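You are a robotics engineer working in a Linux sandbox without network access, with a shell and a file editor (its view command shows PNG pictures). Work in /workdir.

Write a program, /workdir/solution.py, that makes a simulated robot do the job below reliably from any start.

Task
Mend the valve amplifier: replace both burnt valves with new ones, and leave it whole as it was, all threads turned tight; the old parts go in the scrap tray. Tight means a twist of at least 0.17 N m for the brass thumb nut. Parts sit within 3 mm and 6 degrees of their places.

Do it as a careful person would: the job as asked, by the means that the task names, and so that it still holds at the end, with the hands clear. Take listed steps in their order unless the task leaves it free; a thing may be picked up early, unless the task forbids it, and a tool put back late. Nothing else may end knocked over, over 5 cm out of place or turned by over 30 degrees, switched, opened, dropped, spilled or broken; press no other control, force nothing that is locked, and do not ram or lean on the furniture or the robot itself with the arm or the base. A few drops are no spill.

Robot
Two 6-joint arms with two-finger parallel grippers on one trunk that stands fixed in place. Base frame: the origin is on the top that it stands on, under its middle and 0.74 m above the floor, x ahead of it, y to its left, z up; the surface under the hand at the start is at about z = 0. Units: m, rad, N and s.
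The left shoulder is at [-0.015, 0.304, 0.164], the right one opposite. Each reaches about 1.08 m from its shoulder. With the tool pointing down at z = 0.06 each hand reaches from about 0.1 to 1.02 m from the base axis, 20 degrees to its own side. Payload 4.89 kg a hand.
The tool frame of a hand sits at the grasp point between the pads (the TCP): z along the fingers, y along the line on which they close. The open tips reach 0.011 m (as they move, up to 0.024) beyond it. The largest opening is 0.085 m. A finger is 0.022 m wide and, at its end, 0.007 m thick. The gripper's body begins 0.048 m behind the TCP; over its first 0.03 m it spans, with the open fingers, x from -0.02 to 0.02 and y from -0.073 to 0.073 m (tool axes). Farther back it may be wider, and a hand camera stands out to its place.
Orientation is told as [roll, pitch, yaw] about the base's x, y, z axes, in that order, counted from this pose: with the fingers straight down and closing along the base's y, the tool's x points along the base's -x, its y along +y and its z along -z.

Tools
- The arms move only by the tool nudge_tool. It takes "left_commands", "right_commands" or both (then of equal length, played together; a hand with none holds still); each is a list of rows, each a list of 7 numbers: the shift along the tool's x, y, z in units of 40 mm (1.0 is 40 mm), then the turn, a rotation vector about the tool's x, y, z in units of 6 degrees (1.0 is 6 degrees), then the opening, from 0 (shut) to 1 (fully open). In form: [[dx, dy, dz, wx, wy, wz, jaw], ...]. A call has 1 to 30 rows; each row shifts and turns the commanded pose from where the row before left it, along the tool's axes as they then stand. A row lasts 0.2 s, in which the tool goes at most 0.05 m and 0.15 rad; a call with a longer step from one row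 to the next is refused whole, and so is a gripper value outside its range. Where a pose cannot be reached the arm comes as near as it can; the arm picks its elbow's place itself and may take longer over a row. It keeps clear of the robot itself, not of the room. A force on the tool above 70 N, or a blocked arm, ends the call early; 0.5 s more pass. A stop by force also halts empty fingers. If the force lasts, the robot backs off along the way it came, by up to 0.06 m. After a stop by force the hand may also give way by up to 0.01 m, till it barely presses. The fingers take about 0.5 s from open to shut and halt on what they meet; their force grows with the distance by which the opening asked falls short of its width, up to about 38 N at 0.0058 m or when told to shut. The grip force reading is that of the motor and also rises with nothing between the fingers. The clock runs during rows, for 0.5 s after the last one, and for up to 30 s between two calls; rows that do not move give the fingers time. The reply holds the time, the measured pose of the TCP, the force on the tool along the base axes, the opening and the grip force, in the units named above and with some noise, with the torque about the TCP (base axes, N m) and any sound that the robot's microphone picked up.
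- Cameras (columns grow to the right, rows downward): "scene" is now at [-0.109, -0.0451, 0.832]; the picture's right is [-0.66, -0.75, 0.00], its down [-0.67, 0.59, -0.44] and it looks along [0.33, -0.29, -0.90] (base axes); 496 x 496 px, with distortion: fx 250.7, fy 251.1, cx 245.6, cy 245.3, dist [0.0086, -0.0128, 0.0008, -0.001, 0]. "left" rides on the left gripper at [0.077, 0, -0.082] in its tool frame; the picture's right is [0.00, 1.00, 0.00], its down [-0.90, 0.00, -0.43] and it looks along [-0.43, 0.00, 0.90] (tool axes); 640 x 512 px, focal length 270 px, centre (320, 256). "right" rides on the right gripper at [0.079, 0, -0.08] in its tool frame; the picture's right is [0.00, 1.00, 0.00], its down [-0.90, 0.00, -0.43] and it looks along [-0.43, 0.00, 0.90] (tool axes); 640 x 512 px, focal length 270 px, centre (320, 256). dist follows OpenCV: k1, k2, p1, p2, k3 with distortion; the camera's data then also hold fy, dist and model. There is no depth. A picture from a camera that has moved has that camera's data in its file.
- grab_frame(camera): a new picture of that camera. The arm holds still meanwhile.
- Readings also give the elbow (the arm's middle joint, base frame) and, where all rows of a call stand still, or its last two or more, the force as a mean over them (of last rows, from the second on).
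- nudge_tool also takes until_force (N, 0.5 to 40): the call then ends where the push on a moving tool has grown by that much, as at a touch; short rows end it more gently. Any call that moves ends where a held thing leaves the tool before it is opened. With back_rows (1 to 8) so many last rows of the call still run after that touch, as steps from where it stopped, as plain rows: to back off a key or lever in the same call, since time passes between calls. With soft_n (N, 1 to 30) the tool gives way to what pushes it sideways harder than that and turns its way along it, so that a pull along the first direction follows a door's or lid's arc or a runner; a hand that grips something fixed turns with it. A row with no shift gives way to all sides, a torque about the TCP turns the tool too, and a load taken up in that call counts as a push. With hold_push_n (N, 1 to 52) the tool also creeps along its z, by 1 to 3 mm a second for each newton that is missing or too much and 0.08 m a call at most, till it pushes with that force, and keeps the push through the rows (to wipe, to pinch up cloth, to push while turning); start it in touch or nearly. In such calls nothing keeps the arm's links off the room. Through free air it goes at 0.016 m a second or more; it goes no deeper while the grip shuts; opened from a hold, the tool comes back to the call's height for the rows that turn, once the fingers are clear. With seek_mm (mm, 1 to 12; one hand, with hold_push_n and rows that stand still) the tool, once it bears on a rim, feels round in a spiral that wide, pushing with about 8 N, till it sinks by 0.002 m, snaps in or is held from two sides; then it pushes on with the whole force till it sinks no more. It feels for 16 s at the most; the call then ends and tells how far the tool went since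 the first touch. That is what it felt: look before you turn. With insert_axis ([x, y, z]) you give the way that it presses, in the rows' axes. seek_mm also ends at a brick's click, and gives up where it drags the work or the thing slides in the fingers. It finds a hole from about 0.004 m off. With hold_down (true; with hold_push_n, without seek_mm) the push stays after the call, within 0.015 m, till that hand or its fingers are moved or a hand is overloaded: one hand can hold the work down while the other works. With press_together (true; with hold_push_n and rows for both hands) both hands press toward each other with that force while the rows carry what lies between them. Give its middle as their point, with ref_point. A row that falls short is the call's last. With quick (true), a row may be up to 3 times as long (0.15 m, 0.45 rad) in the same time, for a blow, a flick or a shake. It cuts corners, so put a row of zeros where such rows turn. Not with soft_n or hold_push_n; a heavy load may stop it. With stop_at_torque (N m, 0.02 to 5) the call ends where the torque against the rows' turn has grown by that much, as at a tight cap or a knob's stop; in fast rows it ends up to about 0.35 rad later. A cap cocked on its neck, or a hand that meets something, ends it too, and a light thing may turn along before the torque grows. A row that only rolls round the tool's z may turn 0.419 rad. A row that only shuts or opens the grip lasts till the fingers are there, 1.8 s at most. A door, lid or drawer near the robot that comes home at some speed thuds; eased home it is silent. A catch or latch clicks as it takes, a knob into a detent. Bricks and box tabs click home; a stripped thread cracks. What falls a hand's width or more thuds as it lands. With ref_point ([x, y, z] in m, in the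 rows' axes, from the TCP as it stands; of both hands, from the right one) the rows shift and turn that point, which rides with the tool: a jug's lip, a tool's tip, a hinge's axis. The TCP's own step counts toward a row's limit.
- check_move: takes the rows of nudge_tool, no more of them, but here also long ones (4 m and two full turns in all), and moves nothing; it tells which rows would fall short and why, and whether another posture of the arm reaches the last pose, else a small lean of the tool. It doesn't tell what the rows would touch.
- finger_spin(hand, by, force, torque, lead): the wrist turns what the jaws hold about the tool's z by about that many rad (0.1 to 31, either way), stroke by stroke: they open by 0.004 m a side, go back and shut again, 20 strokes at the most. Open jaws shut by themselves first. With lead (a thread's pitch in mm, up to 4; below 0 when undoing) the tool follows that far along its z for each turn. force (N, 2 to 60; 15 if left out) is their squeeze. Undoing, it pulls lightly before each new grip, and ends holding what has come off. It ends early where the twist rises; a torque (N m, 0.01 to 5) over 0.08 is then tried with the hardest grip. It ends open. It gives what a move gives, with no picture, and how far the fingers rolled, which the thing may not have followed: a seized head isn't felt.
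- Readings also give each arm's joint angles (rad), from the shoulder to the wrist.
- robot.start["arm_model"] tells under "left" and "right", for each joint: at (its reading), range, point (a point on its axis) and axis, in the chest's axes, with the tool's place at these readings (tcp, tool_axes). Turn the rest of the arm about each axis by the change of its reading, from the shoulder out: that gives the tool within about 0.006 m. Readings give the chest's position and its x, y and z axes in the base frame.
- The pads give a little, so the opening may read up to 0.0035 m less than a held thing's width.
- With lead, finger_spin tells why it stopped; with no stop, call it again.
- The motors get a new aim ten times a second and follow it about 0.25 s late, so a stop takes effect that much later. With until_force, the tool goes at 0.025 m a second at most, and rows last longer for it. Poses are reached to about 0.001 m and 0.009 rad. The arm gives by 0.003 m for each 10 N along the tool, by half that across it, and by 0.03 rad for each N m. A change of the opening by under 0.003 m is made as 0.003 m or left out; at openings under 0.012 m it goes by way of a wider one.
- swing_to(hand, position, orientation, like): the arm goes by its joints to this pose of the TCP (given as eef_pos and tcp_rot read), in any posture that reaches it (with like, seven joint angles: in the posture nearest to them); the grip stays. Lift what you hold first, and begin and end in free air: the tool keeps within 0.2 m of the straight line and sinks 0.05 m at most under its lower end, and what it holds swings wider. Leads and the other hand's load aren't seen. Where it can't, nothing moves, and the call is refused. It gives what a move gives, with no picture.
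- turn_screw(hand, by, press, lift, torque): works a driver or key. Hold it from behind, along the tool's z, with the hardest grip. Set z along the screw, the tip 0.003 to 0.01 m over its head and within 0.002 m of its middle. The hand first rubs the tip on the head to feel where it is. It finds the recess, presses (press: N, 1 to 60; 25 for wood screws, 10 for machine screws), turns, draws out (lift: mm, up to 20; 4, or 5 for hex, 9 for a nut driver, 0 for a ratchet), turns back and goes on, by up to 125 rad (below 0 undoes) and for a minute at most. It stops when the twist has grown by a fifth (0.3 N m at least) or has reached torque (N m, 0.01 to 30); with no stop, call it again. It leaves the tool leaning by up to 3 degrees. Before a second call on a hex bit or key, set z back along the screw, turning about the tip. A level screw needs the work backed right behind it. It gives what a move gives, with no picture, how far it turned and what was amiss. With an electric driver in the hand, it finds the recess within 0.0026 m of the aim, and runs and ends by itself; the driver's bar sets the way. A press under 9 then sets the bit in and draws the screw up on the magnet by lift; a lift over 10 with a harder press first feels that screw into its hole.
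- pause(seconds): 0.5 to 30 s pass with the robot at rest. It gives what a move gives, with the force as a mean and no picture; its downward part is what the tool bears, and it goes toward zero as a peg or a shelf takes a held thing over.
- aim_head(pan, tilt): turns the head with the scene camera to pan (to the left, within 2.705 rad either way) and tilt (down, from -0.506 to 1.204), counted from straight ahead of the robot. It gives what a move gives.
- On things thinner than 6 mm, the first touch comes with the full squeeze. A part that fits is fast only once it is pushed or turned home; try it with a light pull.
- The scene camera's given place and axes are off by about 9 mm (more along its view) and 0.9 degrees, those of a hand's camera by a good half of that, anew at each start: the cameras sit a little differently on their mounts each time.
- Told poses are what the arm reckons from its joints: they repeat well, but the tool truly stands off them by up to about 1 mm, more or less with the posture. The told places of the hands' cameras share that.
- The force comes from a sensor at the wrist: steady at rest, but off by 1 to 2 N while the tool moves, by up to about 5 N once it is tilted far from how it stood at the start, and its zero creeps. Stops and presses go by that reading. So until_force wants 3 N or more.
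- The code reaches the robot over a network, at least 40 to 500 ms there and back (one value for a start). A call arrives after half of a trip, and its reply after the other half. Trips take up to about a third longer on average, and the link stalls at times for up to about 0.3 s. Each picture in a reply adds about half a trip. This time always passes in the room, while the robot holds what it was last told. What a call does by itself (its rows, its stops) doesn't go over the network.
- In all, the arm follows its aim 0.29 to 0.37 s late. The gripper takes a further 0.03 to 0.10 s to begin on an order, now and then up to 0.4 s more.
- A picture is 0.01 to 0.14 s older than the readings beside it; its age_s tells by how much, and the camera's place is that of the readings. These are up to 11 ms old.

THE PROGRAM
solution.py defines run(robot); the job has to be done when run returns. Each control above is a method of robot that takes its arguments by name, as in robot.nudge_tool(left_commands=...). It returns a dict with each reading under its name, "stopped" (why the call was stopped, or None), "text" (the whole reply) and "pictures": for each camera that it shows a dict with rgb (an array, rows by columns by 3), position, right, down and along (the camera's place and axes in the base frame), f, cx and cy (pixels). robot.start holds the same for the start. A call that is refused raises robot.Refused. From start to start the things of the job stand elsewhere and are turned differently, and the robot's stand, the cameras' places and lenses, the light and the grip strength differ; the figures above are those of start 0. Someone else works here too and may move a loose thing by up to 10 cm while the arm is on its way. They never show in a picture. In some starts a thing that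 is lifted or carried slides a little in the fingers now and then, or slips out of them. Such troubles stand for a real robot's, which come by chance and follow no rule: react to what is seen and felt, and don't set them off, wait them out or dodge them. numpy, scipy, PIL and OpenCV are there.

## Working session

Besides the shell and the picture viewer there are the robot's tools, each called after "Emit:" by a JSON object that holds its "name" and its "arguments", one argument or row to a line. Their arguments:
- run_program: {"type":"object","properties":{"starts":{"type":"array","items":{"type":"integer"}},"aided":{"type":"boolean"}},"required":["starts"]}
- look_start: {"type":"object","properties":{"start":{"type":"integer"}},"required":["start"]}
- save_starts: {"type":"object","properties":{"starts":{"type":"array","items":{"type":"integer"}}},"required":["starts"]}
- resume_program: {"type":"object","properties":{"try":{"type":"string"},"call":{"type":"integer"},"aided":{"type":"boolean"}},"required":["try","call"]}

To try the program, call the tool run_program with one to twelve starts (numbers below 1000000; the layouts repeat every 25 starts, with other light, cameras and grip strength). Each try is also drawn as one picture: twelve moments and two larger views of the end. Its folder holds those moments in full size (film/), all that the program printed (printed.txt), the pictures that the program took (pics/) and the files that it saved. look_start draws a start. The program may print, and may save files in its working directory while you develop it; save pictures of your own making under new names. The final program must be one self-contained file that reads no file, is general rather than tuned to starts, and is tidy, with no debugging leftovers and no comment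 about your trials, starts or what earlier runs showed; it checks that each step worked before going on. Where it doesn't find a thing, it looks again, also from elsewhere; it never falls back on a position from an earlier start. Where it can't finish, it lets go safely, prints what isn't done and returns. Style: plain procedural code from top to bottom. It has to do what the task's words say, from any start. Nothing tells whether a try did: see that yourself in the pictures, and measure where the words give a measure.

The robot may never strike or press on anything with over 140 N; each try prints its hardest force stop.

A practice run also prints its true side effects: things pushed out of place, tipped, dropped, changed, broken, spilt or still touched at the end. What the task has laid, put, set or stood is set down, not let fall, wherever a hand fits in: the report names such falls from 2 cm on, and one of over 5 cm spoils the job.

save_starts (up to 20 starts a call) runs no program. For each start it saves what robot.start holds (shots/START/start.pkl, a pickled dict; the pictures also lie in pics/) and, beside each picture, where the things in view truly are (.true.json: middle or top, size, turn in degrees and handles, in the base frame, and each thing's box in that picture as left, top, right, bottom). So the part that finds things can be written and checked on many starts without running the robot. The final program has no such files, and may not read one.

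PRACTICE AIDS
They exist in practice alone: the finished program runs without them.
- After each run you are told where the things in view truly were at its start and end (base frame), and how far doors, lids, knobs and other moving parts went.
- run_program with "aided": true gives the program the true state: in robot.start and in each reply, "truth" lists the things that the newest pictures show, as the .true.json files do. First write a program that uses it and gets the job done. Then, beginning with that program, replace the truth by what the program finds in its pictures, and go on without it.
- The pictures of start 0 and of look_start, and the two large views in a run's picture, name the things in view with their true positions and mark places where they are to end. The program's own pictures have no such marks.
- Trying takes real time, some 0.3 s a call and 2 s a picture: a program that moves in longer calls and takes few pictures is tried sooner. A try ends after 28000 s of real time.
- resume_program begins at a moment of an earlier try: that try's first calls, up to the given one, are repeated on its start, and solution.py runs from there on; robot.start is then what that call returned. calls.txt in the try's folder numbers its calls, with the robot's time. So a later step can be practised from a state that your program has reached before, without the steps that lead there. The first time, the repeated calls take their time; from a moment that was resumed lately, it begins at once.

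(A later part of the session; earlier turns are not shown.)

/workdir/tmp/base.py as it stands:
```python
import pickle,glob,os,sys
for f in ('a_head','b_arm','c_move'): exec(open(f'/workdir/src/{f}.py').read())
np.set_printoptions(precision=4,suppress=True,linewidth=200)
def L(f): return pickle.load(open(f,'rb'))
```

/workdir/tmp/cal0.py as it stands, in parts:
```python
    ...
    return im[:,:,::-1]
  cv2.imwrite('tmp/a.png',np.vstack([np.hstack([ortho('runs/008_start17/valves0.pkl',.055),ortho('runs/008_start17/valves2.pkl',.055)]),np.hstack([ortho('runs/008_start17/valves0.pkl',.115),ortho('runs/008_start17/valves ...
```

Emit:
{"name": "run_program", "arguments": {
  "starts": [7,8,9,10,11,12,13,14,15],
  "aided": true
}}

```text
start 7: the program ran to its end; ended at 60 s after 26 calls; force stops 0; side effects: none; picture: runs/014_start7/film.png
truly, at the start (base frame, m): valve amplifier middle [0.232, -0.177, 0.086], turned -78.0 degrees; valve cage middle [0.205, -0.183, 0.117], turned -78.0 degrees; valve middle [0.362, -0.352, 0.015], turned 81.0 degrees; valve middle [0.205, -0.183, 0.099], turned -78.0 degrees; valve middle [0.188, -0.408, 0.015], turned 1.0 degrees; brass thumb nut middle [0.189, -0.107, 0.165], turned -78.0 degrees; brass thumb nut middle [0.221, -0.259, 0.165], turned -78.0 degrees; burnt valve middle [0.196, -0.14, 0.099], turned -78.0 degrees; scrap tray top [0.238, 0.095, 0.004], turned -85.0 degrees; amplifier leaflet middle [0.585, -0.175, 0.233], turned -90.0 degrees; valve holder middle [0.276, -0.446, 0.011], turned -85.0 degrees
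truly, at the end (base frame, m): valve amplifier middle [0.232, -0.177, 0.086], turned -78.0 degrees; valve cage middle [0.205, -0.183, 0.117], turned -78.0 degrees; valve middle [0.362, -0.352, 0.015], turned 81.0 degrees; valve middle [0.205, -0.183, 0.099], turned -78.0 degrees; valve middle [0.188, -0.408, 0.015], turned 1.0 degrees; brass thumb nut middle [0.189, -0.107, 0.165], turned -78.0 degrees; brass thumb nut middle [0.221, -0.259, 0.165], turned -78.0 degrees; burnt valve middle [0.196, -0.14, 0.099], turned -78.0 degrees; burnt valve middle [0.214, -0.226, 0.099], turned -78.0 degrees; scrap tray top [0.238, 0.095, 0.004], turned -85.0 degrees; amplifier leaflet middle [0.585, -0.175, 0.233], turned -90.0 degrees; tape machine knob middle [0.421, 0.185, 0.009], turned -90.0 degrees; reel platter middle [0.361, 0.215, 0.006], turned -90.0 degrees; tape machine knob middle [0.301, 0.215, 0.009], turned -90.0 degrees
[-0.099 -0.705  1.785  1.079  1.569 -0.098] [0.03359624]
first 0 True
first 1 True
high 0 True
high 1 True
high 2 True
cal 0 True
cal 1 True
cal 2 True
cal 3 True
cal 4 True

start 8: the program ran to its end; ended at 61 s after 26 calls; force stops 0; side effects: none; picture: runs/014_start8/film.png
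truly, at the start (base frame, m): valve amplifier middle [0.213, -0.218, 0.086], turned -65.0 degrees; valve cage middle [0.188, -0.229, 0.117], turned -65.0 degrees; valve middle [0.249, -0.484, 0.015], turned 83.0 degrees; valve middle [0.422, -0.176, 0.015], turned 83.0 degrees; brass thumb nut middle [0.155, -0.158, 0.165], turned -65.0 degrees; brass thumb nut middle [0.221, -0.3, 0.165], turned -65.0 degrees; scrap tray top [0.369, 0.06, 0.004], turned -77.0 degrees; amplifier leaflet middle [0.585, -0.175, 0.233], turned -90.0 degrees; scrap tray middle [0.369, 0.06, 0.016], turned -77.0 degrees
truly, at the end (base frame, m): valve amplifier middle [0.213, -0.218, 0.086], turned -65.0 degrees; valve cage middle [0.188, -0.229, 0.117], turned -65.0 degrees; valve middle [0.249, -0.484, 0.015], turned 83.0 degrees; valve middle [0.188, -0.229, 0.099], turned -65.0 degrees; valve middle [0.422, -0.176, 0.015], turned 83.0 degrees; brass thumb nut middle [0.155, -0.158, 0.165], turned -65.0 degrees; brass thumb nut middle [0.221, -0.3, 0.165], turned -65.0 degrees; burnt valve middle [0.17, -0.189, 0.099], turned -65.0 degrees; burnt valve middle [0.206, -0.269, 0.099], turned -65.0 degrees; scrap tray top [0.369, 0.06, 0.004], turned -77.0 degrees; amplifier leaflet middle [0.585, -0.175, 0.233], turned -90.0 degrees; scrap tray middle [0.369, 0.06, 0.016], turned -77.0 degrees; tape machine knob middle [0.421, 0.185, 0.009], turned -90.0 degrees; reel platter middle [0.361, 0.215, 0.006], turned -90.0 degrees
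[ 0.009 -0.065  1.41   1.346  1.571  0.009] [0.02024335]
first 0 True
first 1 True
high 0 True
high 1 True
high 2 True
cal 0 True
cal 1 True
cal 2 True
cal 3 True
cal 4 True

start 9: the program ran to its end; ended at 48 s after 23 calls; force stops 0; side effects: none; picture: runs/014_start9/film.png
truly, at the start (base frame, m): valve amplifier middle [0.222, -0.21, 0.086], turned -105.0 degrees; valve cage middle [0.195, -0.203, 0.117], turned -105.0 degrees; valve middle [0.42, -0.343, 0.015], turned 77.0 degrees; valve middle [0.423, -0.285, 0.015], turned 58.0 degrees; brass thumb nut middle [0.216, -0.127, 0.165], turned -105.0 degrees; brass thumb nut middle [0.174, -0.278, 0.165], turned -105.0 degrees; burnt valve middle [0.207, -0.16, 0.099], turned -105.0 degrees; scrap tray top [0.393, 0.058, 0.004], turned -115.0 degrees; amplifier leaflet middle [0.585, -0.175, 0.233], turned -90.0 degrees; valve holder middle [0.296, -0.43, 0.011], turned -90.0 degrees; scrap tray middle [0.393, 0.058, 0.016], turned -115.0 degrees; white mini plug middle [0.321, -0.545, 0.006], turned 90.0 degrees
truly, at the end (base frame, m): valve amplifier middle [0.222, -0.21, 0.086], turned -105.0 degrees; valve cage middle [0.195, -0.203, 0.117], turned -105.0 degrees; valve middle [0.42, -0.343, 0.015], turned 77.0 degrees; valve middle [0.423, -0.285, 0.015], turned 58.0 degrees; brass thumb nut middle [0.216, -0.127, 0.165], turned -105.0 degrees; brass thumb nut middle [0.174, -0.278, 0.165], turned -105.0 degrees; burnt valve middle [0.207, -0.16, 0.099], turned -105.0 degrees; scrap tray top [0.393, 0.058, 0.004], turned -115.0 degrees; amplifier leaflet middle [0.585, -0.175, 0.233], turned -90.0 degrees; scrap tray middle [0.393, 0.058, 0.016], turned -115.0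 degrees; tape machine knob middle [0.421, 0.185, 0.009], turned -90.0 degrees; reel platter middle [0.361, 0.215, 0.006], turned -90.0 degrees; tape machine knob middle [0.301, 0.215, 0.009], turned -90.0 degrees
[ 0.25  -0.311  2.023  1.71   1.571  0.25 ] [0.03994593]
first 0 True
first 1 True
high 0 True
high 1 True
high 2 True
cal 0 True
cal 1 True
cal 2 True
cal 3 True
cal 4 False

start 10: the program ran to its end; ended at 53 s after 23 calls; force stops 0; side effects: none; picture: runs/014_start10/film.png
truly, at the start (base frame, m): valve amplifier middle [0.235, -0.207, 0.086], turned -97.0 degrees; valve cage middle [0.208, -0.204, 0.117], turned -97.0 degrees; valve middle [0.342, -0.397, 0.015], turned 168.0 degrees; valve middle [0.426, -0.303, 0.015], turned 30.0 degrees; brass thumb nut middle [0.217, -0.127, 0.165], turned -97.0 degrees; brass thumb nut middle [0.198, -0.281, 0.165], turned -97.0 degrees; scrap tray top [0.388, 0.057, 0.004], turned -54.0 degrees; amplifier leaflet middle [0.585, -0.175, 0.233], turned -90.0 degrees; scrap tray middle [0.388, 0.057, 0.016], turned -54.0 degrees
truly, at the end (base frame, m): valve amplifier middle [0.235, -0.207, 0.086], turned -97.0 degrees; valve cage middle [0.208, -0.204, 0.117], turned -97.0 degrees; valve middle [0.342, -0.397, 0.015], turned 168.0 degrees; valve middle [0.426, -0.303, 0.015], turned 30.0 degrees; brass thumb nut middle [0.217, -0.127, 0.165], turned -97.0 degrees; brass thumb nut middle [0.198, -0.281, 0.165], turned -97.0 degrees; scrap tray top [0.388, 0.057, 0.004], turned -54.0 degrees; amplifier leaflet middle [0.585, -0.175, 0.233], turned -90.0 degrees; scrap tray middle [0.388, 0.057, 0.016], turned -54.0 degrees; tape machine knob middle [0.421, 0.185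, 0.009], turned -90.0 degrees; reel platter middle [0.361, 0.215, 0.006], turned -90.0 degrees
[ 0.009 -0.066  1.41   1.346  1.571  0.009] [0.03507522]
first 0 True
first 1 True
high 0 True
high 1 True
high 2 True
cal 0 True
cal 1 True
cal 2 True
cal 3 True
cal 4 False

start 11: the program ran to its end; ended at 47 s after 24 calls; force stops 0; side effects: none; picture: runs/014_start11/film.png
truly, at the start (base frame, m): valve amplifier middle [0.304, -0.354, 0.086], turned -42.0 degrees; valve cage middle [0.286, -0.375, 0.117], turned -42.0 degrees; valve middle [0.27, -0.536, 0.015], turned 92.0 degrees; valve middle [0.286, -0.375, 0.099], turned -42.0 degrees; valve middle [0.178, -0.678, 0.015], turned 155.0 degrees; brass thumb nut middle [0.228, -0.324, 0.165], turned -42.0 degrees; brass thumb nut middle [0.344, -0.427, 0.165], turned -42.0 degrees; burnt valve middle [0.253, -0.346, 0.099], turned -42.0 degrees; burnt valve middle [0.319, -0.405, 0.099], turned -42.0 degrees; scrap tray top [0.28, -0.117, 0.004], turned -103.0 degrees; amplifier leaflet middle [0.585, -0.375, 0.233], turned -90.0 degrees; tape machine knob middle [0.421, -0.015, 0.009], turned -90.0 degrees; scrap tray middle [0.28, -0.117, 0.016], turned -103.0 degrees; reel platter middle [0.361, 0.015, 0.006], turned -90.0 degrees; empty gold reel middle [0.468, 0.098, 0.013], turned -90.0 degrees; tape machine knob middle [0.301, 0.015, 0.009], turned -90.0 degrees
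truly, at the end (base frame, m): valve amplifier middle [0.304, -0.354, 0.086], turned -42.0 degrees; valve cage middle [0.286, -0.375, 0.117], turned -42.0 degrees; valve middle [0.27, -0.536, 0.015], turned 92.0 degrees; valve middle [0.286, -0.375, 0.099], turned -42.0 degrees; valve middle [0.178, -0.678, 0.015], turned 155.0 degrees; brass thumb nut middle [0.228, -0.324, 0.165], turned -42.0 degrees; brass thumb nut middle [0.344, -0.427, 0.165], turned -42.0 degrees; burnt valve middle [0.253, -0.346, 0.099], turned -42.0 degrees; burnt valve middle [0.319, -0.405, 0.099], turned -42.0 degrees; scrap tray top [0.28, -0.117, 0.004], turned -103.0 degrees; scrap tray middle [0.28, -0.117, 0.016], turned -103.0 degrees; tape machine knob middle [0.301, 0.015, 0.009], turned -90.0 degrees; reel platter middle [0.361, 0.015, 0.006], turned -90.0 degrees; tape machine knob middle [0.421, -0.015, 0.009], turned -90.0 degrees; roller cap middle [0.246, 0.03, 0.006], turned -90.0 degrees
[-0.157 -0.801  1.944  1.147  1.571 -0.157] [0.04665829]
first 0 True
first 1 True
high 0 True
high 1 True
high 2 True
cal 0 True
cal 1 True
cal 2 True
cal 3 True
cal 4 True

start 12: the program ran to its end; ended at 56 s after 27 calls; force stops 0; side effects: none; picture: runs/014_start12/film.png
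truly, at the start (base frame, m): valve amplifier middle [0.308, -0.175, 0.086], turned -108.0 degrees; valve cage middle [0.281, -0.166, 0.117], turned -108.0 degrees; valve middle [0.358, -0.48, 0.015], turned 76.0 degrees; valve middle [0.281, -0.166, 0.099], turned -108.0 degrees; valve middle [0.242, -0.353, 0.015], turned -36.0 degrees; brass thumb nut middle [0.305, -0.092, 0.165], turned -108.0 degrees; brass thumb nut middle [0.257, -0.24, 0.165], turned -108.0 degrees; burnt valve middle [0.268, -0.208, 0.099], turned -108.0 degrees; scrap tray top [0.181, 0.064, 0.004], turned -103.0 degrees; amplifier leaflet middle [0.585, -0.175, 0.233], turned -90.0 degrees
truly, at the end (base frame, m): valve amplifier middle [0.308, -0.175, 0.086], turned -108.0 degrees; valve cage middle [0.281, -0.166, 0.117], turned -108.0 degrees; valve middle [0.358, -0.48, 0.015], turned 76.0 degrees; valve middle [0.281, -0.166, 0.099], turned -108.0 degrees; valve middle [0.242, -0.353, 0.015], turned -36.0 degrees; brass thumb nut middle [0.305, -0.092, 0.165], turned -108.0 degrees; brass thumb nut middle [0.257, -0.24, 0.165], turned -108.0 degrees; burnt valve middle [0.268, -0.208, 0.099], turned -108.0 degrees; scrap tray top [0.181, 0.064, 0.004], turned -103.0 degrees; valve holder middle [0.296, -0.43, 0.011], turned -90.0 degrees; amplifier leaflet middle [0.585, -0.175, 0.233], turned -90.0 degrees; white mini plug middle [0.321, -0.545, 0.006], turned 90.0 degrees
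[-0.632 -0.279  1.522  1.246  1.571 -0.634] [0.02075677]
first 0 True
first 1 True
high 0 True
high 1 True
high 2 True
cal 0 True
cal 1 True
cal 2 True
cal 3 True
cal 4 True

start 13: the program ran to its end; ended at 36 s after 18 calls; force stops 0; side effects: none; picture: runs/014_start13/film.png
truly, at the start (base frame, m): valve amplifier middle [0.274, -0.357, 0.086], turned -68.0 degrees; valve cage middle [0.248, -0.368, 0.117], turned -68.0 degrees; valve middle [0.369, -0.622, 0.015], turned 113.0 degrees; valve middle [0.116, -0.606, 0.015], turned -147.0 degrees; brass thumb nut middle [0.218, -0.296, 0.165], turned -68.0 degrees; brass thumb nut middle [0.277, -0.44, 0.165], turned -68.0 degrees; scrap tray top [0.159, -0.083, 0.004], turned -82.0 degrees; amplifier leaflet middle [0.535, -0.325, 0.233], turned -90.0 degrees; tape machine knob middle [0.371, 0.035, 0.009], turned -90.0 degrees; empty gold reel middle [0.418, 0.148, 0.013], turned -90.0 degrees; reel platter middle [0.311, 0.065, 0.006], turned -90.0 degrees; reel nut middle [0.311, 0.135, 0.007], turned -90.0 degrees
truly, at the end (base frame, m): valve amplifier middle [0.274, -0.357, 0.086], turned -68.0 degrees; valve cage middle [0.248, -0.368, 0.117], turned -68.0 degrees; valve middle [0.369, -0.622, 0.015], turned 113.0 degrees; valve middle [0.116, -0.606, 0.015], turned -147.0 degrees; brass thumb nut middle [0.218, -0.296, 0.165], turned -68.0 degrees; brass thumb nut middle [0.277, -0.44, 0.165], turned -68.0 degrees; scrap tray top [0.159, -0.083, 0.004], turned -82.0 degrees; amplifier leaflet middle [0.535, -0.325, 0.233], turned -90.0 degrees; scrap tray middle [0.159, -0.083, 0.016], turned -82.0 degrees; tape machine knob middle [0.371, 0.035, 0.009],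 turned -90.0 degrees; reel platter middle [0.311, 0.065, 0.006], turned -90.0 degrees; tape machine knob middle [0.251, 0.065, 0.009], turned -90.0 degrees
[-0.18  -0.717  1.698  0.981  1.571 -0.178] [0.02726451]
first 0 True
first 1 True
high 0 True
high 1 True
high 2 True
cal 0 True
cal 1 True
cal 2 False
cal 3 False
cal 4 False

start 14: the program ran to its end; ended at 64 s after 26 calls; force stops 0; side effects: none; picture: runs/014_start14/film.png
truly, at the start (base frame, m): valve amplifier middle [0.354, -0.534, 0.086], turned -92.0 degrees; valve cage middle [0.326, -0.533, 0.117], turned -92.0 degrees; valve middle [0.151, -0.759, 0.015], turned -75.0 degrees; valve middle [0.328, -0.795, 0.015], turned -66.0 degrees; brass thumb nut middle [0.329, -0.456, 0.165], turned -92.0 degrees; brass thumb nut middle [0.323, -0.611, 0.165], turned -92.0 degrees; burnt valve middle [0.325, -0.577, 0.099], turned -92.0 degrees; scrap tray top [0.298, -0.283, 0.004], turned -90.0 degrees; blue mini plug middle [0.321, -0.925, 0.006], turned 90.0 degrees; white mini plug middle [0.321, -0.885, 0.006], turned 90.0 degrees; blue mini plug middle [0.321, -0.965, 0.006], turned 90.0 degrees; white mini plug middle [0.321, -0.845, 0.006], turned 90.0 degrees; green mini plug middle [0.321, -1.005, 0.006], turned 90.0 degrees; green mini plug middle [0.321, -1.045, 0.006], turned 90.0 degrees; valve holder middle [0.267, -0.724, 0.011], turned -92.0 degrees; empty gold reel middle [0.468, -0.002, 0.013], turned -90.0 degrees
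truly, at the end (base frame, m): valve amplifier middle [0.354, -0.534, 0.086], turned -92.0 degrees; valve cage middle [0.326, -0.533, 0.117], turned -92.0 degrees; valve middle [0.151, -0.759, 0.015], turned -75.0 degrees; valve middle [0.328, -0.795, 0.015], turned -66.0 degrees; brass thumb nut middle [0.329, -0.456, 0.165], turned -92.0 degrees; brass thumb nut middle [0.323, -0.611, 0.165], turned -92.0 degrees; scrap tray top [0.298, -0.283, 0.004], turned -90.0 degrees; valve holder middle [0.267, -0.724, 0.011], turned -92.0 degrees; white mini plug middle [0.321, -0.845, 0.006], turned 90.0 degrees; white mini plug middle [0.321, -0.885, 0.006], turned 90.0 degrees; blue mini plug middle [0.321, -0.925, 0.006], turned 90.0 degrees
[-1.545  0.023  1.515  1.538  1.571 -1.545] [0.0244984]
first 0 True
first 1 True
high 0 True
high 1 True
high 2 True
cal 0 True
cal 1 True
cal 2 True
cal 3 True
cal 4 True

start 15: the program ran to its end; ended at 42 s after 18 calls; force stops 0; side effects: none; picture: runs/014_start15/film.png
truly, at the start (base frame, m): valve amplifier middle [0.262, -0.256, 0.086], turned -59.0 degrees; valve cage middle [0.238, -0.27, 0.117], turned -59.0 degrees; valve middle [0.23, -0.567, 0.015], turned -116.0 degrees; valve middle [0.339, -0.474, 0.015], turned 161.0 degrees; brass thumb nut middle [0.198, -0.203, 0.165], turned -59.0 degrees; brass thumb nut middle [0.278, -0.337, 0.165], turned -59.0 degrees; burnt valve middle [0.26, -0.308, 0.099], turned -59.0 degrees; scrap tray top [0.345, 0.028, 0.004], turned -95.0 degrees; amplifier leaflet middle [0.535, -0.225, 0.233], turned -90.0 degrees; valve holder middle [0.246, -0.48, 0.011], turned -90.0 degrees; scrap tray middle [0.345, 0.028, 0.016], turned -95.0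 degrees; tape machine knob middle [0.371, 0.135, 0.009], turned -90.0 degrees; white mini plug middle [0.299, -0.596, 0.006], turned 91.0 degrees; white synth lead middle [0.417, -0.613, 0.002]
truly, at the end (base frame, m): valve amplifier middle [0.262, -0.256, 0.086], turned -59.0 degrees; valve cage middle [0.238, -0.27, 0.117], turned -59.0 degrees; valve middle [0.23, -0.567, 0.015], turned -116.0 degrees; valve middle [0.339, -0.474, 0.015], turned 161.0 degrees; brass thumb nut middle [0.198, -0.203, 0.165], turned -59.0 degrees; brass thumb nut middle [0.278, -0.337, 0.165], turned -59.0 degrees; burnt valve middle [0.26, -0.308, 0.099], turned -59.0 degrees; scrap tray top [0.345, 0.028, 0.004], turned -95.0 degrees; amplifier leaflet middle [0.535, -0.225, 0.233], turned -90.0 degrees; scrap tray middle [0.345, 0.028, 0.016], turned -95.0 degrees; tape machine knob middle [0.371, 0.135, 0.009], turned -90.0 degrees; reel platter middle [0.311, 0.165, 0.006], turned -90.0 degrees; tape machine knob middle [0.251, 0.165, 0.009], turned -90.0 degrees
[-0.367 -0.436  1.78   1.342  1.571 -0.367] [-0.00202654]
first 0 False
first 1 False
high 0 True
high 1 True
high 2 True
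cal 0 True
cal 1 True
cal 2 True
cal 3 False
cal 4 True
```

Emit:
{"name": "run_program", "arguments": {
  "starts": [16,17,18,19,20,21,22,23,24],
  "aided": true
}}

```text
start 16: the program ran to its end; ended at 50 s after 24 calls; force stops 0; side effects: none; picture: runs/015_start16/film.png
truly, at the start (base frame, m): valve amplifier middle [0.253, -0.608, 0.086], turned -79.0 degrees; valve cage middle [0.225, -0.613, 0.117], turned -79.0 degrees; valve middle [0.422, -0.755, 0.015], turned -91.0 degrees; valve middle [0.256, -0.875, 0.015], turned -116.0 degrees; brass thumb nut middle [0.211, -0.536, 0.165], turned -79.0 degrees; brass thumb nut middle [0.24, -0.69, 0.165], turned -79.0 degrees; scrap tray top [0.307, -0.352, 0.004], turned -84.0 degrees; amplifier leaflet middle [0.585, -0.575, 0.233], turned -90.0 degrees; tape machine leaflet middle [0.648, 0.16, 0.218], turned -90.0 degrees; empty gold reel middle [0.468, -0.102, 0.013], turned -90.0 degrees; guide roller middle [0.361, -0.05, 0.009], turned -90.0 degrees; reel nut middle [0.361, -0.115, 0.007], turned -90.0 degrees; tape machine knob middle [0.421, -0.215, 0.009], turned -90.0 degrees; reel platter middle [0.361, -0.185, 0.006], turned -90.0 degrees; capstan sleeve middle [0.301, -0.05, 0.009], turned -90.0 degrees; pinch roller middle [0.301, -0.115, 0.009], turned -90.0 degrees
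truly, at the end (base frame, m): valve amplifier middle [0.253, -0.608, 0.086], turned -79.0 degrees; valve cage middle [0.225, -0.613, 0.117], turned -79.0 degrees; valve middle [0.422, -0.755, 0.015], turned -91.0 degrees; valve middle [0.256, -0.875, 0.015], turned -116.0 degrees; brass thumb nut middle [0.211, -0.536, 0.165], turned -79.0 degrees; brass thumb nut middle [0.24, -0.69, 0.165], turned -79.0 degrees; scrap tray top [0.307, -0.352, 0.004], turned -84.0 degrees; valve holder middle [0.212, -0.808, 0.011], turned -103.0 degrees; white mini plug middle [0.321, -0.945, 0.006], turned 90.0 degrees; white mini plug middle [0.321, -0.985, 0.006], turned 90.0 degrees; blue mini plug middle [0.321, -1.025, 0.006], turned 90.0 degrees
[-0.445 -0.464  1.712  1.246  1.571 -0.447] [0.053]
first 0 True
first 1 True
high 0 True
high 1 True
high 2 True
cal 0 True
cal 1 False
cal 2 True
cal 3 True
cal 4 True

start 17: the program ran to its end; ended at 53 s after 25 calls; force stops 0; side effects: none; picture: runs/015_start17/film.png
truly, at the start (base frame, m): valve amplifier middle [0.301, -0.172, 0.086], turned -105.0 degrees; valve cage middle [0.274, -0.165, 0.117], turned -105.0 degrees; valve middle [0.437, -0.38, 0.015], turned 165.0 degrees; valve middle [0.274, -0.165, 0.099], turned -105.0 degrees; valve middle [0.195, -0.384, 0.015], turned -93.0 degrees; brass thumb nut middle [0.294, -0.09, 0.165], turned -105.0 degrees; brass thumb nut middle [0.254, -0.24, 0.165], turned -105.0 degrees; burnt valve middle [0.286, -0.123, 0.099], turned -105.0 degrees; burnt valve middle [0.263, -0.208, 0.099], turned -105.0 degrees; scrap tray top [0.309, 0.068, 0.004], turned -103.0 degrees; amplifier leaflet middle [0.585, -0.175, 0.233], turned -90.0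 degrees
truly, at the end (base frame, m): valve amplifier middle [0.301, -0.172, 0.086], turned -105.0 degrees; valve cage middle [0.274, -0.165, 0.117], turned -105.0 degrees; valve middle [0.437, -0.38, 0.015], turned 165.0 degrees; valve middle [0.274, -0.165, 0.099], turned -105.0 degrees; valve middle [0.195, -0.384, 0.015], turned -93.0 degrees; brass thumb nut middle [0.294, -0.09, 0.165], turned -105.0 degrees; brass thumb nut middle [0.254, -0.24, 0.165], turned -105.0 degrees; burnt valve middle [0.286, -0.123, 0.099], turned -105.0 degrees; burnt valve middle [0.263, -0.208, 0.099], turned -105.0 degrees; scrap tray top [0.309, 0.068, 0.004], turned -103.0 degrees; valve holder middle [0.35, -0.432, 0.011], turned -90.0 degrees; amplifier leaflet middle [0.585, -0.175, 0.233], turned -90.0 degrees; white mini plug middle [0.321, -0.545, 0.006], turned 90.0 degrees
[-0.428 -0.072  1.386  1.312  1.571 -0.426] [0.01885301]
first 0 True
first 1 True
high 0 True
high 1 True
high 2 True
cal 0 True
cal 1 True
cal 2 True
cal 3 True
cal 4 False

start 18: the program ran to its end; ended at 54 s after 22 calls; force stops 0; side effects: none; picture: runs/015_start18/film.png
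truly, at the start (base frame, m): valve amplifier middle [0.245, -0.195, 0.086], turned -77.0 degrees; valve cage middle [0.218, -0.201, 0.117], turned -77.0 degrees; valve middle [0.285, -0.385, 0.015], turned 114.0 degrees; valve middle [0.231, -0.356, 0.015], turned 76.0 degrees; brass thumb nut middle [0.201, -0.125, 0.165], turned -77.0 degrees; brass thumb nut middle [0.235, -0.277, 0.165], turned -77.0 degrees; scrap tray top [0.358, 0.027, 0.004], turned -91.0 degrees; amplifier leaflet middle [0.535, -0.225, 0.233], turned -90.0 degrees; valve holder middle [0.246, -0.48, 0.011], turned -90.0 degrees; white synth lead middle [0.389, -0.615, 0.002]; white mini plug middle [0.271, -0.595, 0.006], turned 90.0 degrees; scrap tray middle [0.358, 0.027, 0.016], turned -91.0 degrees; white mini plug middle [0.271, -0.635, 0.006], turned 90.0 degrees
truly, at the end (base frame, m): valve amplifier middle [0.245, -0.195, 0.086], turned -77.0 degrees; valve cage middle [0.218, -0.201, 0.117], turned -77.0 degrees; valve middle [0.285, -0.385, 0.015], turned 114.0 degrees; valve middle [0.218, -0.201, 0.099], turned -77.0 degrees; valve middle [0.231, -0.356, 0.015], turned 76.0 degrees; brass thumb nut middle [0.201, -0.125, 0.165], turned -77.0 degrees; brass thumb nut middle [0.235, -0.277, 0.165], turned -77.0 degrees; burnt valve middle [0.208, -0.158, 0.099], turned -77.0 degrees; burnt valve middle [0.228, -0.244, 0.099], turned -77.0 degrees; scrap tray top [0.358, 0.027, 0.004], turned -91.0 degrees; amplifier leaflet middle [0.535, -0.225, 0.233], turned -90.0 degrees; scrap tray middle [0.358, 0.027, 0.016], turned -91.0 degrees; tape machine knob middle [0.371, 0.135, 0.009], turned -90.0 degrees; reel platter middle [0.311, 0.165, 0.006], turned -90.0 degrees
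[-0.401 -0.475  1.888  1.412  1.571 -0.401] [-0.0003468]
first 0 False
first 1 False
high 0 True
high 1 True
high 2 True
cal 0 True
cal 1 True
cal 2 True
cal 3 True
cal 4 True

start 19: the program ran to its end; ended at 49 s after 24 calls; force stops 0; side effects: none; picture: runs/015_start19/film.png
truly, at the start (base frame, m): valve amplifier middle [0.307, -0.334, 0.086], turned -57.0 degrees; valve cage middle [0.283, -0.349, 0.117], turned -57.0 degrees; valve middle [0.169, -0.587, 0.015], turned -81.0 degrees; valve middle [0.259, -0.595, 0.015], turned -132.0 degrees; brass thumb nut middle [0.241, -0.283, 0.165], turned -57.0 degrees; brass thumb nut middle [0.325, -0.415, 0.165], turned -57.0 degrees; scrap tray top [0.395, -0.071, 0.004], turned -102.0 degrees; amplifier leaflet middle [0.585, -0.275, 0.233], turned -90.0 degrees; scrap tray middle [0.395, -0.071, 0.016], turned -102.0 degrees; valve holder middle [0.296, -0.53, 0.011], turned -90.0 degrees; tape machine knob middle [0.421, 0.085, 0.009], turned -90.0 degrees; reel platter middle [0.361, 0.115, 0.006], turned -90.0 degrees; empty gold reel middle [0.468, 0.198, 0.013], turned -90.0 degrees
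truly, at the end (base frame, m): valve amplifier middle [0.307, -0.334, 0.086], turned -57.0 degrees; valve cage middle [0.283, -0.349, 0.117], turned -57.0 degrees; valve middle [0.169, -0.587, 0.015], turned -81.0 degrees; valve middle [0.259, -0.595, 0.015], turned -132.0 degrees; brass thumb nut middle [0.241, -0.283, 0.165], turned -57.0 degrees; brass thumb nut middle [0.325, -0.415, 0.165], turned -57.0 degrees; scrap tray top [0.395, -0.071, 0.004], turned -102.0 degrees; amplifier leaflet middle [0.585, -0.275, 0.233], turned -90.0 degrees; scrap tray middle [0.395, -0.071, 0.016], turned -102.0 degrees
[-0.325 -0.653  1.923  1.271  1.571 -0.325] [0.0230498]
first 0 True
first 1 True
high 0 True
high 1 True
high 2 True
cal 0 True
cal 1 True
cal 2 True
cal 3 True
cal 4 True

start 20: the program ran to its end; ended at 39 s after 18 calls; force stops 0; side effects: none; picture: runs/015_start20/film.png
truly, at the start (base frame, m): valve amplifier middle [0.285, -0.292, 0.086], turned -69.0 degrees; valve cage middle [0.258, -0.301, 0.117], turned -69.0 degrees; valve middle [0.309, -0.598, 0.015], turned -113.0 degrees; valve middle [0.17, -0.484, 0.015], turned -109.0 degrees; brass thumb nut middle [0.231, -0.228, 0.165], turned -69.0 degrees; brass thumb nut middle [0.286, -0.374, 0.165], turned -69.0 degrees; scrap tray top [0.328, -0.023, 0.004], turned -100.0 degrees; amplifier leaflet middle [0.585, -0.275, 0.233], turned -90.0 degrees; scrap tray middle [0.328, -0.023, 0.016], turned -100.0 degrees; tape machine knob middle [0.421, 0.085, 0.009], turned -90.0 degrees
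truly, at the end (base frame, m): valve amplifier middle [0.285, -0.292, 0.086], turned -69.0 degrees; valve cage middle [0.258, -0.301, 0.117], turned -69.0 degrees; valve middle [0.309, -0.598, 0.015], turned -113.0 degrees; valve middle [0.17, -0.484, 0.015], turned -109.0 degrees; brass thumb nut middle [0.231, -0.228, 0.165], turned -69.0 degrees; brass thumb nut middle [0.286, -0.374, 0.165], turned -69.0 degrees; scrap tray top [0.328, -0.023, 0.004], turned -100.0 degrees; scrap tray middle [0.328, -0.023, 0.016], turned -100.0 degrees; tape machine knob middle [0.301, 0.115, 0.009], turned -90.0 degrees; amplifier leaflet middle [0.585, -0.275, 0.233], turned -90.0 degrees; reel platter middle [0.361, 0.115, 0.006], turned -90.0 degrees; tape machine knob middle [0.421, 0.085, 0.009], turned -90.0 degrees; roller cap middle [0.246, 0.13, 0.006], turned -90.0 degrees
[-0.499 -0.672  1.712  1.042  1.571 -0.499] [-0.00024878]
first 0 False
first 1 False
high 0 True
high 1 True
high 2 True
cal 0 True
cal 1 True
cal 2 True
cal 3 False
cal 4 True

start 21: the program ran to its end; ended at 51 s after 23 calls; force stops 0; side effects: none; picture: runs/015_start21/film.png
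truly, at the start (base frame, m): valve amplifier middle [0.22, -0.182, 0.086], turned -84.0 degrees; valve cage middle [0.192, -0.185, 0.117], turned -84.0 degrees; valve middle [0.415, -0.285, 0.015], turned 147.0 degrees; valve middle [0.415, -0.506, 0.015], turned -72.0 degrees; brass thumb nut middle [0.184, -0.107, 0.165], turned -84.0 degrees; brass thumb nut middle [0.199, -0.263, 0.165], turned -84.0 degrees; scrap tray top [0.256, 0.076, 0.004], turned -125.0 degrees; amplifier leaflet middle [0.585, -0.175, 0.233], turned -90.0 degrees; valve holder middle [0.337, -0.434, 0.011], turned -114.0 degrees; tape machine knob middle [0.421, 0.185, 0.009], turned -90.0 degrees
truly, at the end (base frame, m): valve amplifier middle [0.22, -0.182, 0.086], turned -84.0 degrees; valve cage middle [0.192, -0.185, 0.117], turned -84.0 degrees; valve middle [0.415, -0.285, 0.015], turned 147.0 degrees; valve middle [0.415, -0.506, 0.015], turned -72.0 degrees; brass thumb nut middle [0.184, -0.107, 0.165], turned -84.0 degrees; brass thumb nut middle [0.199, -0.263, 0.165], turned -84.0 degrees; scrap tray top [0.256, 0.076, 0.004], turned -125.0 degrees; amplifier leaflet middle [0.585, -0.175, 0.233], turned -90.0 degrees; tape machine knob middle [0.421, 0.185, 0.009], turned -90.0 degrees; reel platter middle [0.361, 0.215, 0.006], turned -90.0 degrees; scrap tray middle [0.256, 0.076, 0.016], turned -125.0 degrees; tape machine knob middle [0.301, 0.215, 0.009], turned -90.0 degrees
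[-0.094 -0.724  1.847  1.121  1.569 -0.091] [0.0173567]
first 0 True
first 1 True
high 0 True
high 1 True
high 2 True
cal 0 True
cal 1 True
cal 2 True
cal 3 True
cal 4 False

start 22: the program ran to its end; ended at 67 s after 28 calls; force stops 0; side effects: none; picture: runs/015_start22/film.png
truly, at the start (base frame, m): valve amplifier middle [0.237, -0.164, 0.086], turned -55.0 degrees; valve cage middle [0.214, -0.18, 0.117], turned -55.0 degrees; valve middle [0.375, -0.487, 0.015], turned -47.0 degrees; valve middle [0.201, -0.372, 0.015], turned 16.0 degrees; brass thumb nut middle [0.169, -0.116, 0.165], turned -55.0 degrees; brass thumb nut middle [0.259, -0.243, 0.165], turned -55.0 degrees; burnt valve middle [0.24, -0.216, 0.099], turned -55.0 degrees; scrap tray top [0.29, 0.097, 0.004], turned -74.0 degrees; amplifier leaflet middle [0.585, -0.175, 0.233], turned -90.0 degrees; white mini plug middle [0.321, -0.545, 0.006], turned 90.0 degrees; white synth lead middle [0.439, -0.565, 0.002]; white mini plug middle [0.321, -0.585, 0.006], turned 90.0 degrees; blue mini plug middle [0.321, -0.625, 0.006], turned 90.0 degrees; valve holder middle [0.384, -0.41, 0.011], turned -82.0 degrees; blue synth lead middle [0.439, -0.645, 0.002]; blue mini plug middle [0.321, -0.665, 0.006], turned 90.0 degrees
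truly, at the end (base frame, m): valve amplifier middle [0.237, -0.164, 0.086], turned -55.0 degrees; valve cage middle [0.214, -0.18, 0.117], turned -55.0 degrees; valve middle [0.375, -0.487, 0.015], turned -47.0 degrees; valve middle [0.201, -0.372, 0.015], turned 16.0 degrees; brass thumb nut middle [0.169, -0.116, 0.165], turned -55.0 degrees; brass thumb nut middle [0.259, -0.243, 0.165], turned -55.0 degrees; burnt valve middle [0.24, -0.216, 0.099], turned -55.0 degrees; scrap tray top [0.29, 0.097, 0.004], turned -74.0 degrees; valve holder middle [0.384, -0.41, 0.011], turned -82.0 degrees; white mini plug middle [0.321, -0.545, 0.006], turned 90.0 degrees; amplifier leaflet middle [0.585, -0.175, 0.233], turned -90.0 degrees; white mini plug middle [0.321, -0.585, 0.006], turned 90.0 degrees
[-0.747 -0.4    1.848  1.452  1.571 -0.749] [0.01848502]
first 0 True
first 1 True
high 0 True
high 1 True
high 2 True
cal 0 True
cal 1 True
cal 2 True
cal 3 True
cal 4 True

start 23: the program ran to its end; ended at 45 s after 20 calls; force stops 0; side effects: none; picture: runs/015_start23/film.png
truly, at the start (base frame, m): valve amplifier middle [0.315, -0.496, 0.086], turned -113.0 degrees; valve cage middle [0.289, -0.485, 0.117], turned -113.0 degrees; valve middle [0.33, -0.78, 0.015], turned 12.0 degrees; valve middle [0.154, -0.658, 0.015], turned 38.0 degrees; brass thumb nut middle [0.32, -0.413, 0.165], turned -113.0 degrees; brass thumb nut middle [0.259, -0.557, 0.165], turned -113.0 degrees; burnt valve middle [0.272, -0.526, 0.099], turned -113.0 degrees; scrap tray top [0.399, -0.217, 0.004], turned -95.0 degrees; white mini plug middle [0.321, -0.845, 0.006], turned 90.0 degrees; white mini plug middle [0.321, -0.885, 0.006], turned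 90.0 degrees; blue mini plug middle [0.321, -0.925, 0.006], turned 90.0 degrees; white synth lead middle [0.439, -0.865, 0.002]; blue mini plug middle [0.321, -0.965, 0.006], turned 90.0 degrees; valve holder middle [0.427, -0.727, 0.011], turned -93.0 degrees; empty gold reel middle [0.468, -0.002, 0.013], turned -90.0 degrees; blue synth lead middle [0.44, -0.945, 0.002]
truly, at the end (base frame, m): valve amplifier middle [0.315, -0.496, 0.086], turned -113.0 degrees; valve cage middle [0.289, -0.485, 0.117], turned -113.0 degrees; valve middle [0.33, -0.78, 0.015], turned 12.0 degrees; valve middle [0.154, -0.658, 0.015], turned 38.0 degrees; brass thumb nut middle [0.32, -0.413, 0.165], turned -113.0 degrees; brass thumb nut middle [0.259, -0.557, 0.165], turned -113.0 degrees; scrap tray top [0.399, -0.217, 0.004], turned -95.0 degrees; valve holder middle [0.427, -0.727, 0.011], turned -93.0 degrees; white mini plug middle [0.321, -0.845, 0.006], turned 90.0 degrees; amplifier leaflet middle [0.585, -0.475, 0.233], turned -90.0 degrees; white mini plug middle [0.321, -0.885, 0.006], turned 90.0 degrees
[-1.243  0.002  1.548  1.548  1.571 -1.243] [0.01027521]
first 0 True
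first 1 True
high 0 True
high 1 True
high 2 True
cal 0 True
cal 1 True
cal 2 False
cal 3 False
cal 4 False

start 24: the program ran to its end; ended at 52 s after 23 calls; force stops 0; side effects: none; picture: runs/015_start24/film.png
truly, at the start (base frame, m): valve amplifier middle [0.246, -0.278, 0.086], turned -70.0 degrees; valve cage middle [0.22, -0.288, 0.117], turned -70.0 degrees; valve middle [0.423, -0.513, 0.015], turned 66.0 degrees; brass thumb nut middle [0.193, -0.215, 0.165], turned -70.0 degrees; brass thumb nut middle [0.247, -0.361, 0.165], turned -70.0 degrees; scrap tray top [0.253, -0.036, 0.004], turned -107.0 degrees; amplifier leaflet middle [0.585, -0.275, 0.233], turned -90.0 degrees; tape machine knob middle [0.421, 0.085, 0.009], turned -90.0 degrees; reel platter middle [0.361, 0.115, 0.006], turned -90.0 degrees; scrap tray middle [0.253, -0.036, 0.016], turned -107.0 degrees; tape machine knob middle [0.301, 0.115, 0.009], turned -90.0 degrees; empty gold reel middle [0.468, 0.198, 0.013], turned -90.0 degrees
truly, at the end (base frame, m): valve amplifier middle [0.246, -0.278, 0.086], turned -70.0 degrees; valve cage middle [0.22, -0.288, 0.117], turned -70.0 degrees; valve middle [0.423, -0.513, 0.015], turned 66.0 degrees; brass thumb nut middle [0.193, -0.215, 0.165], turned -70.0 degrees; brass thumb nut middle [0.247, -0.361, 0.165], turned -70.0 degrees; scrap tray top [0.253, -0.036, 0.004], turned -107.0 degrees; scrap tray middle [0.253, -0.036, 0.016], turned -107.0 degrees; tape machine knob middle [0.301, 0.115, 0.009], turned -90.0 degrees; reel platter middle [0.361, 0.115, 0.006], turned -90.0 degrees; tape machine knob middle [0.421, 0.085, 0.009], turned -90.0 degrees; roller cap middle [0.246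, 0.13, 0.006], turned -90.0 degrees; amplifier leaflet middle [0.585, -0.275, 0.233], turned -90.0 degrees
[ 0.009 -0.065  1.41   1.346  1.571  0.009] [0.03307081]
first 0 True
first 1 True
high 0 True
high 1 True
high 2 True
cal 0 True
cal 1 True
cal 2 False
cal 3 True
cal 4 True
```

```bash
cd /workdir && mkdir -p sv && for s in $(seq 0 24); do d=$(ls -d runs/01[345]_start$s 2>/dev/null | tail -1); [ -z "$d" ] && d=runs/010_start0; ln -sfn ../$d sv/$s; done; python3 - <<'E'
exec(open('tmp/base.py').read())
ims=[]
for s in range(1,25):
    d=L(f'sv/{s}/high0.pkl'); im=d['rgb'][40:340,120:520,::-1].copy(); cv2.putText(im,str(s),(3,16),0,.6,(0,255,255),2); ims.append(im)
cv2.imwrite('tmp/a.png',np.vstack([np.hstack(ims[i:i+4]) for i in range(0,16,4)]))
cv2.imwrite('tmp/b.png',np.vstack([np.hstack(ims[i:i+4]) for i in range(16,24,4)]))
E
```

```text
(no output)
```

View /workdir/tmp/a.png

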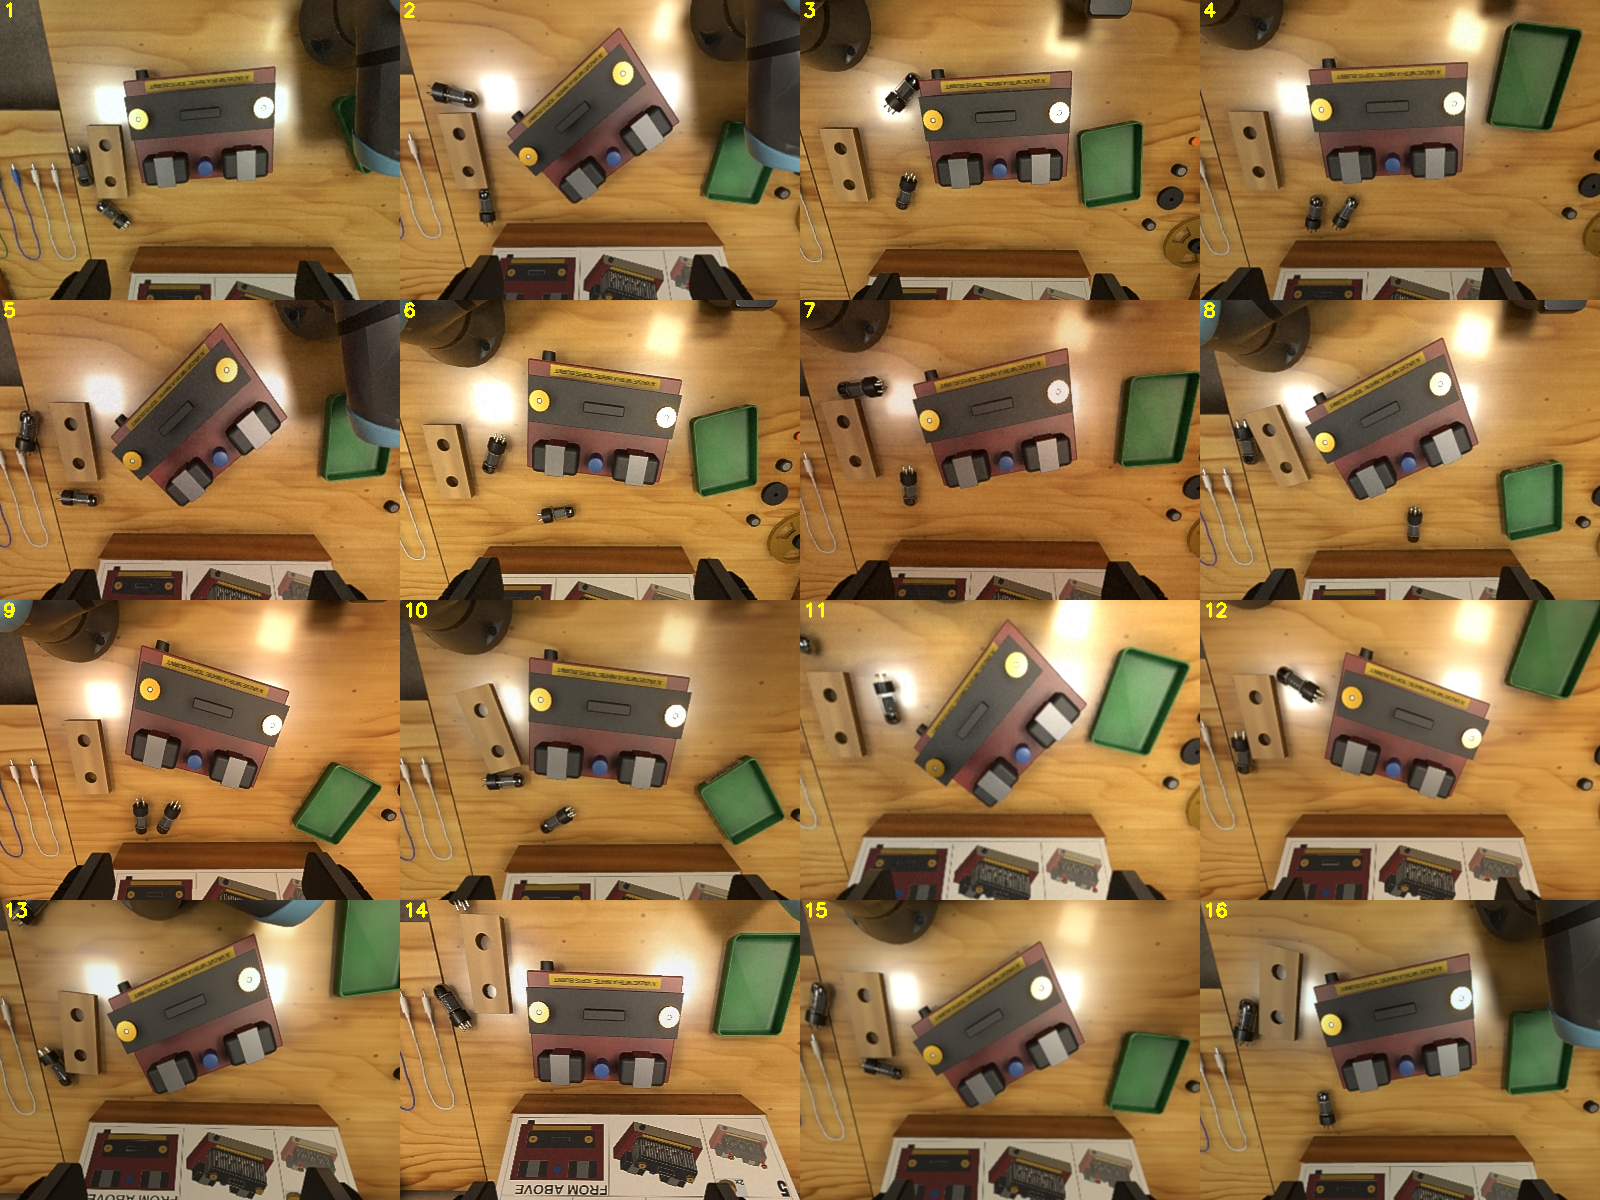

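```bash
cd /workdir && python3 - <<'E'
exec(open('tmp/base.py').read())
ims=[]
for s,n in ((9,'cal0'),(12,'cal1'),(5,'cal3'),(15,'cal2')):
    d=L(f'sv/{s}/{n}.pkl'); im=d['rgb'][0:400,:,::-1].copy(); ims.append(cv2.resize(im,None,fx=1.25,fy=1.25,interpolation=cv2.INTER_CUBIC))
cv2.imwrite('tmp/a.png',np.vstack([np.hstack(ims[i:i+2]) for i in range(0,4,2)]))
print({k:v for k,v in d.items() if k not in('rgb','truth','read')}); d=L('sv/5/scene.pkl');print({k:v for k,v in d.items() if k not in('rgb','truth','read')})
E
```

```text
{'position': array([ 0.246 , -0.2343,  0.3607]), 'right': array([ 0.8539,  0.5203, -0.0055]), 'down': array([ 0.4719, -0.7699,  0.4295]), 'along': array([ 0.2194, -0.3694, -0.903 ]), 'f': 270.4, 'cx': 320.0, 'cy': 256.0, 'age_s': 0.024}
{'position': array([-0.1072, -0.052 ,  0.8375]), 'right': array([-0.701 , -0.7132,  0.    ]), 'down': array([-0.6126,  0.6022, -0.512 ]), 'along': array([ 0.3651, -0.3589, -0.859 ]), 'f': 258.5, 'cx': 245.6, 'cy': 245.3, 'fy': 258.9, 'dist': array([ 0.0086, -0.0128,  0.0008, -0.001 ,  0.    ]), 'model': 'radial', 'age_s': 0.12}
```

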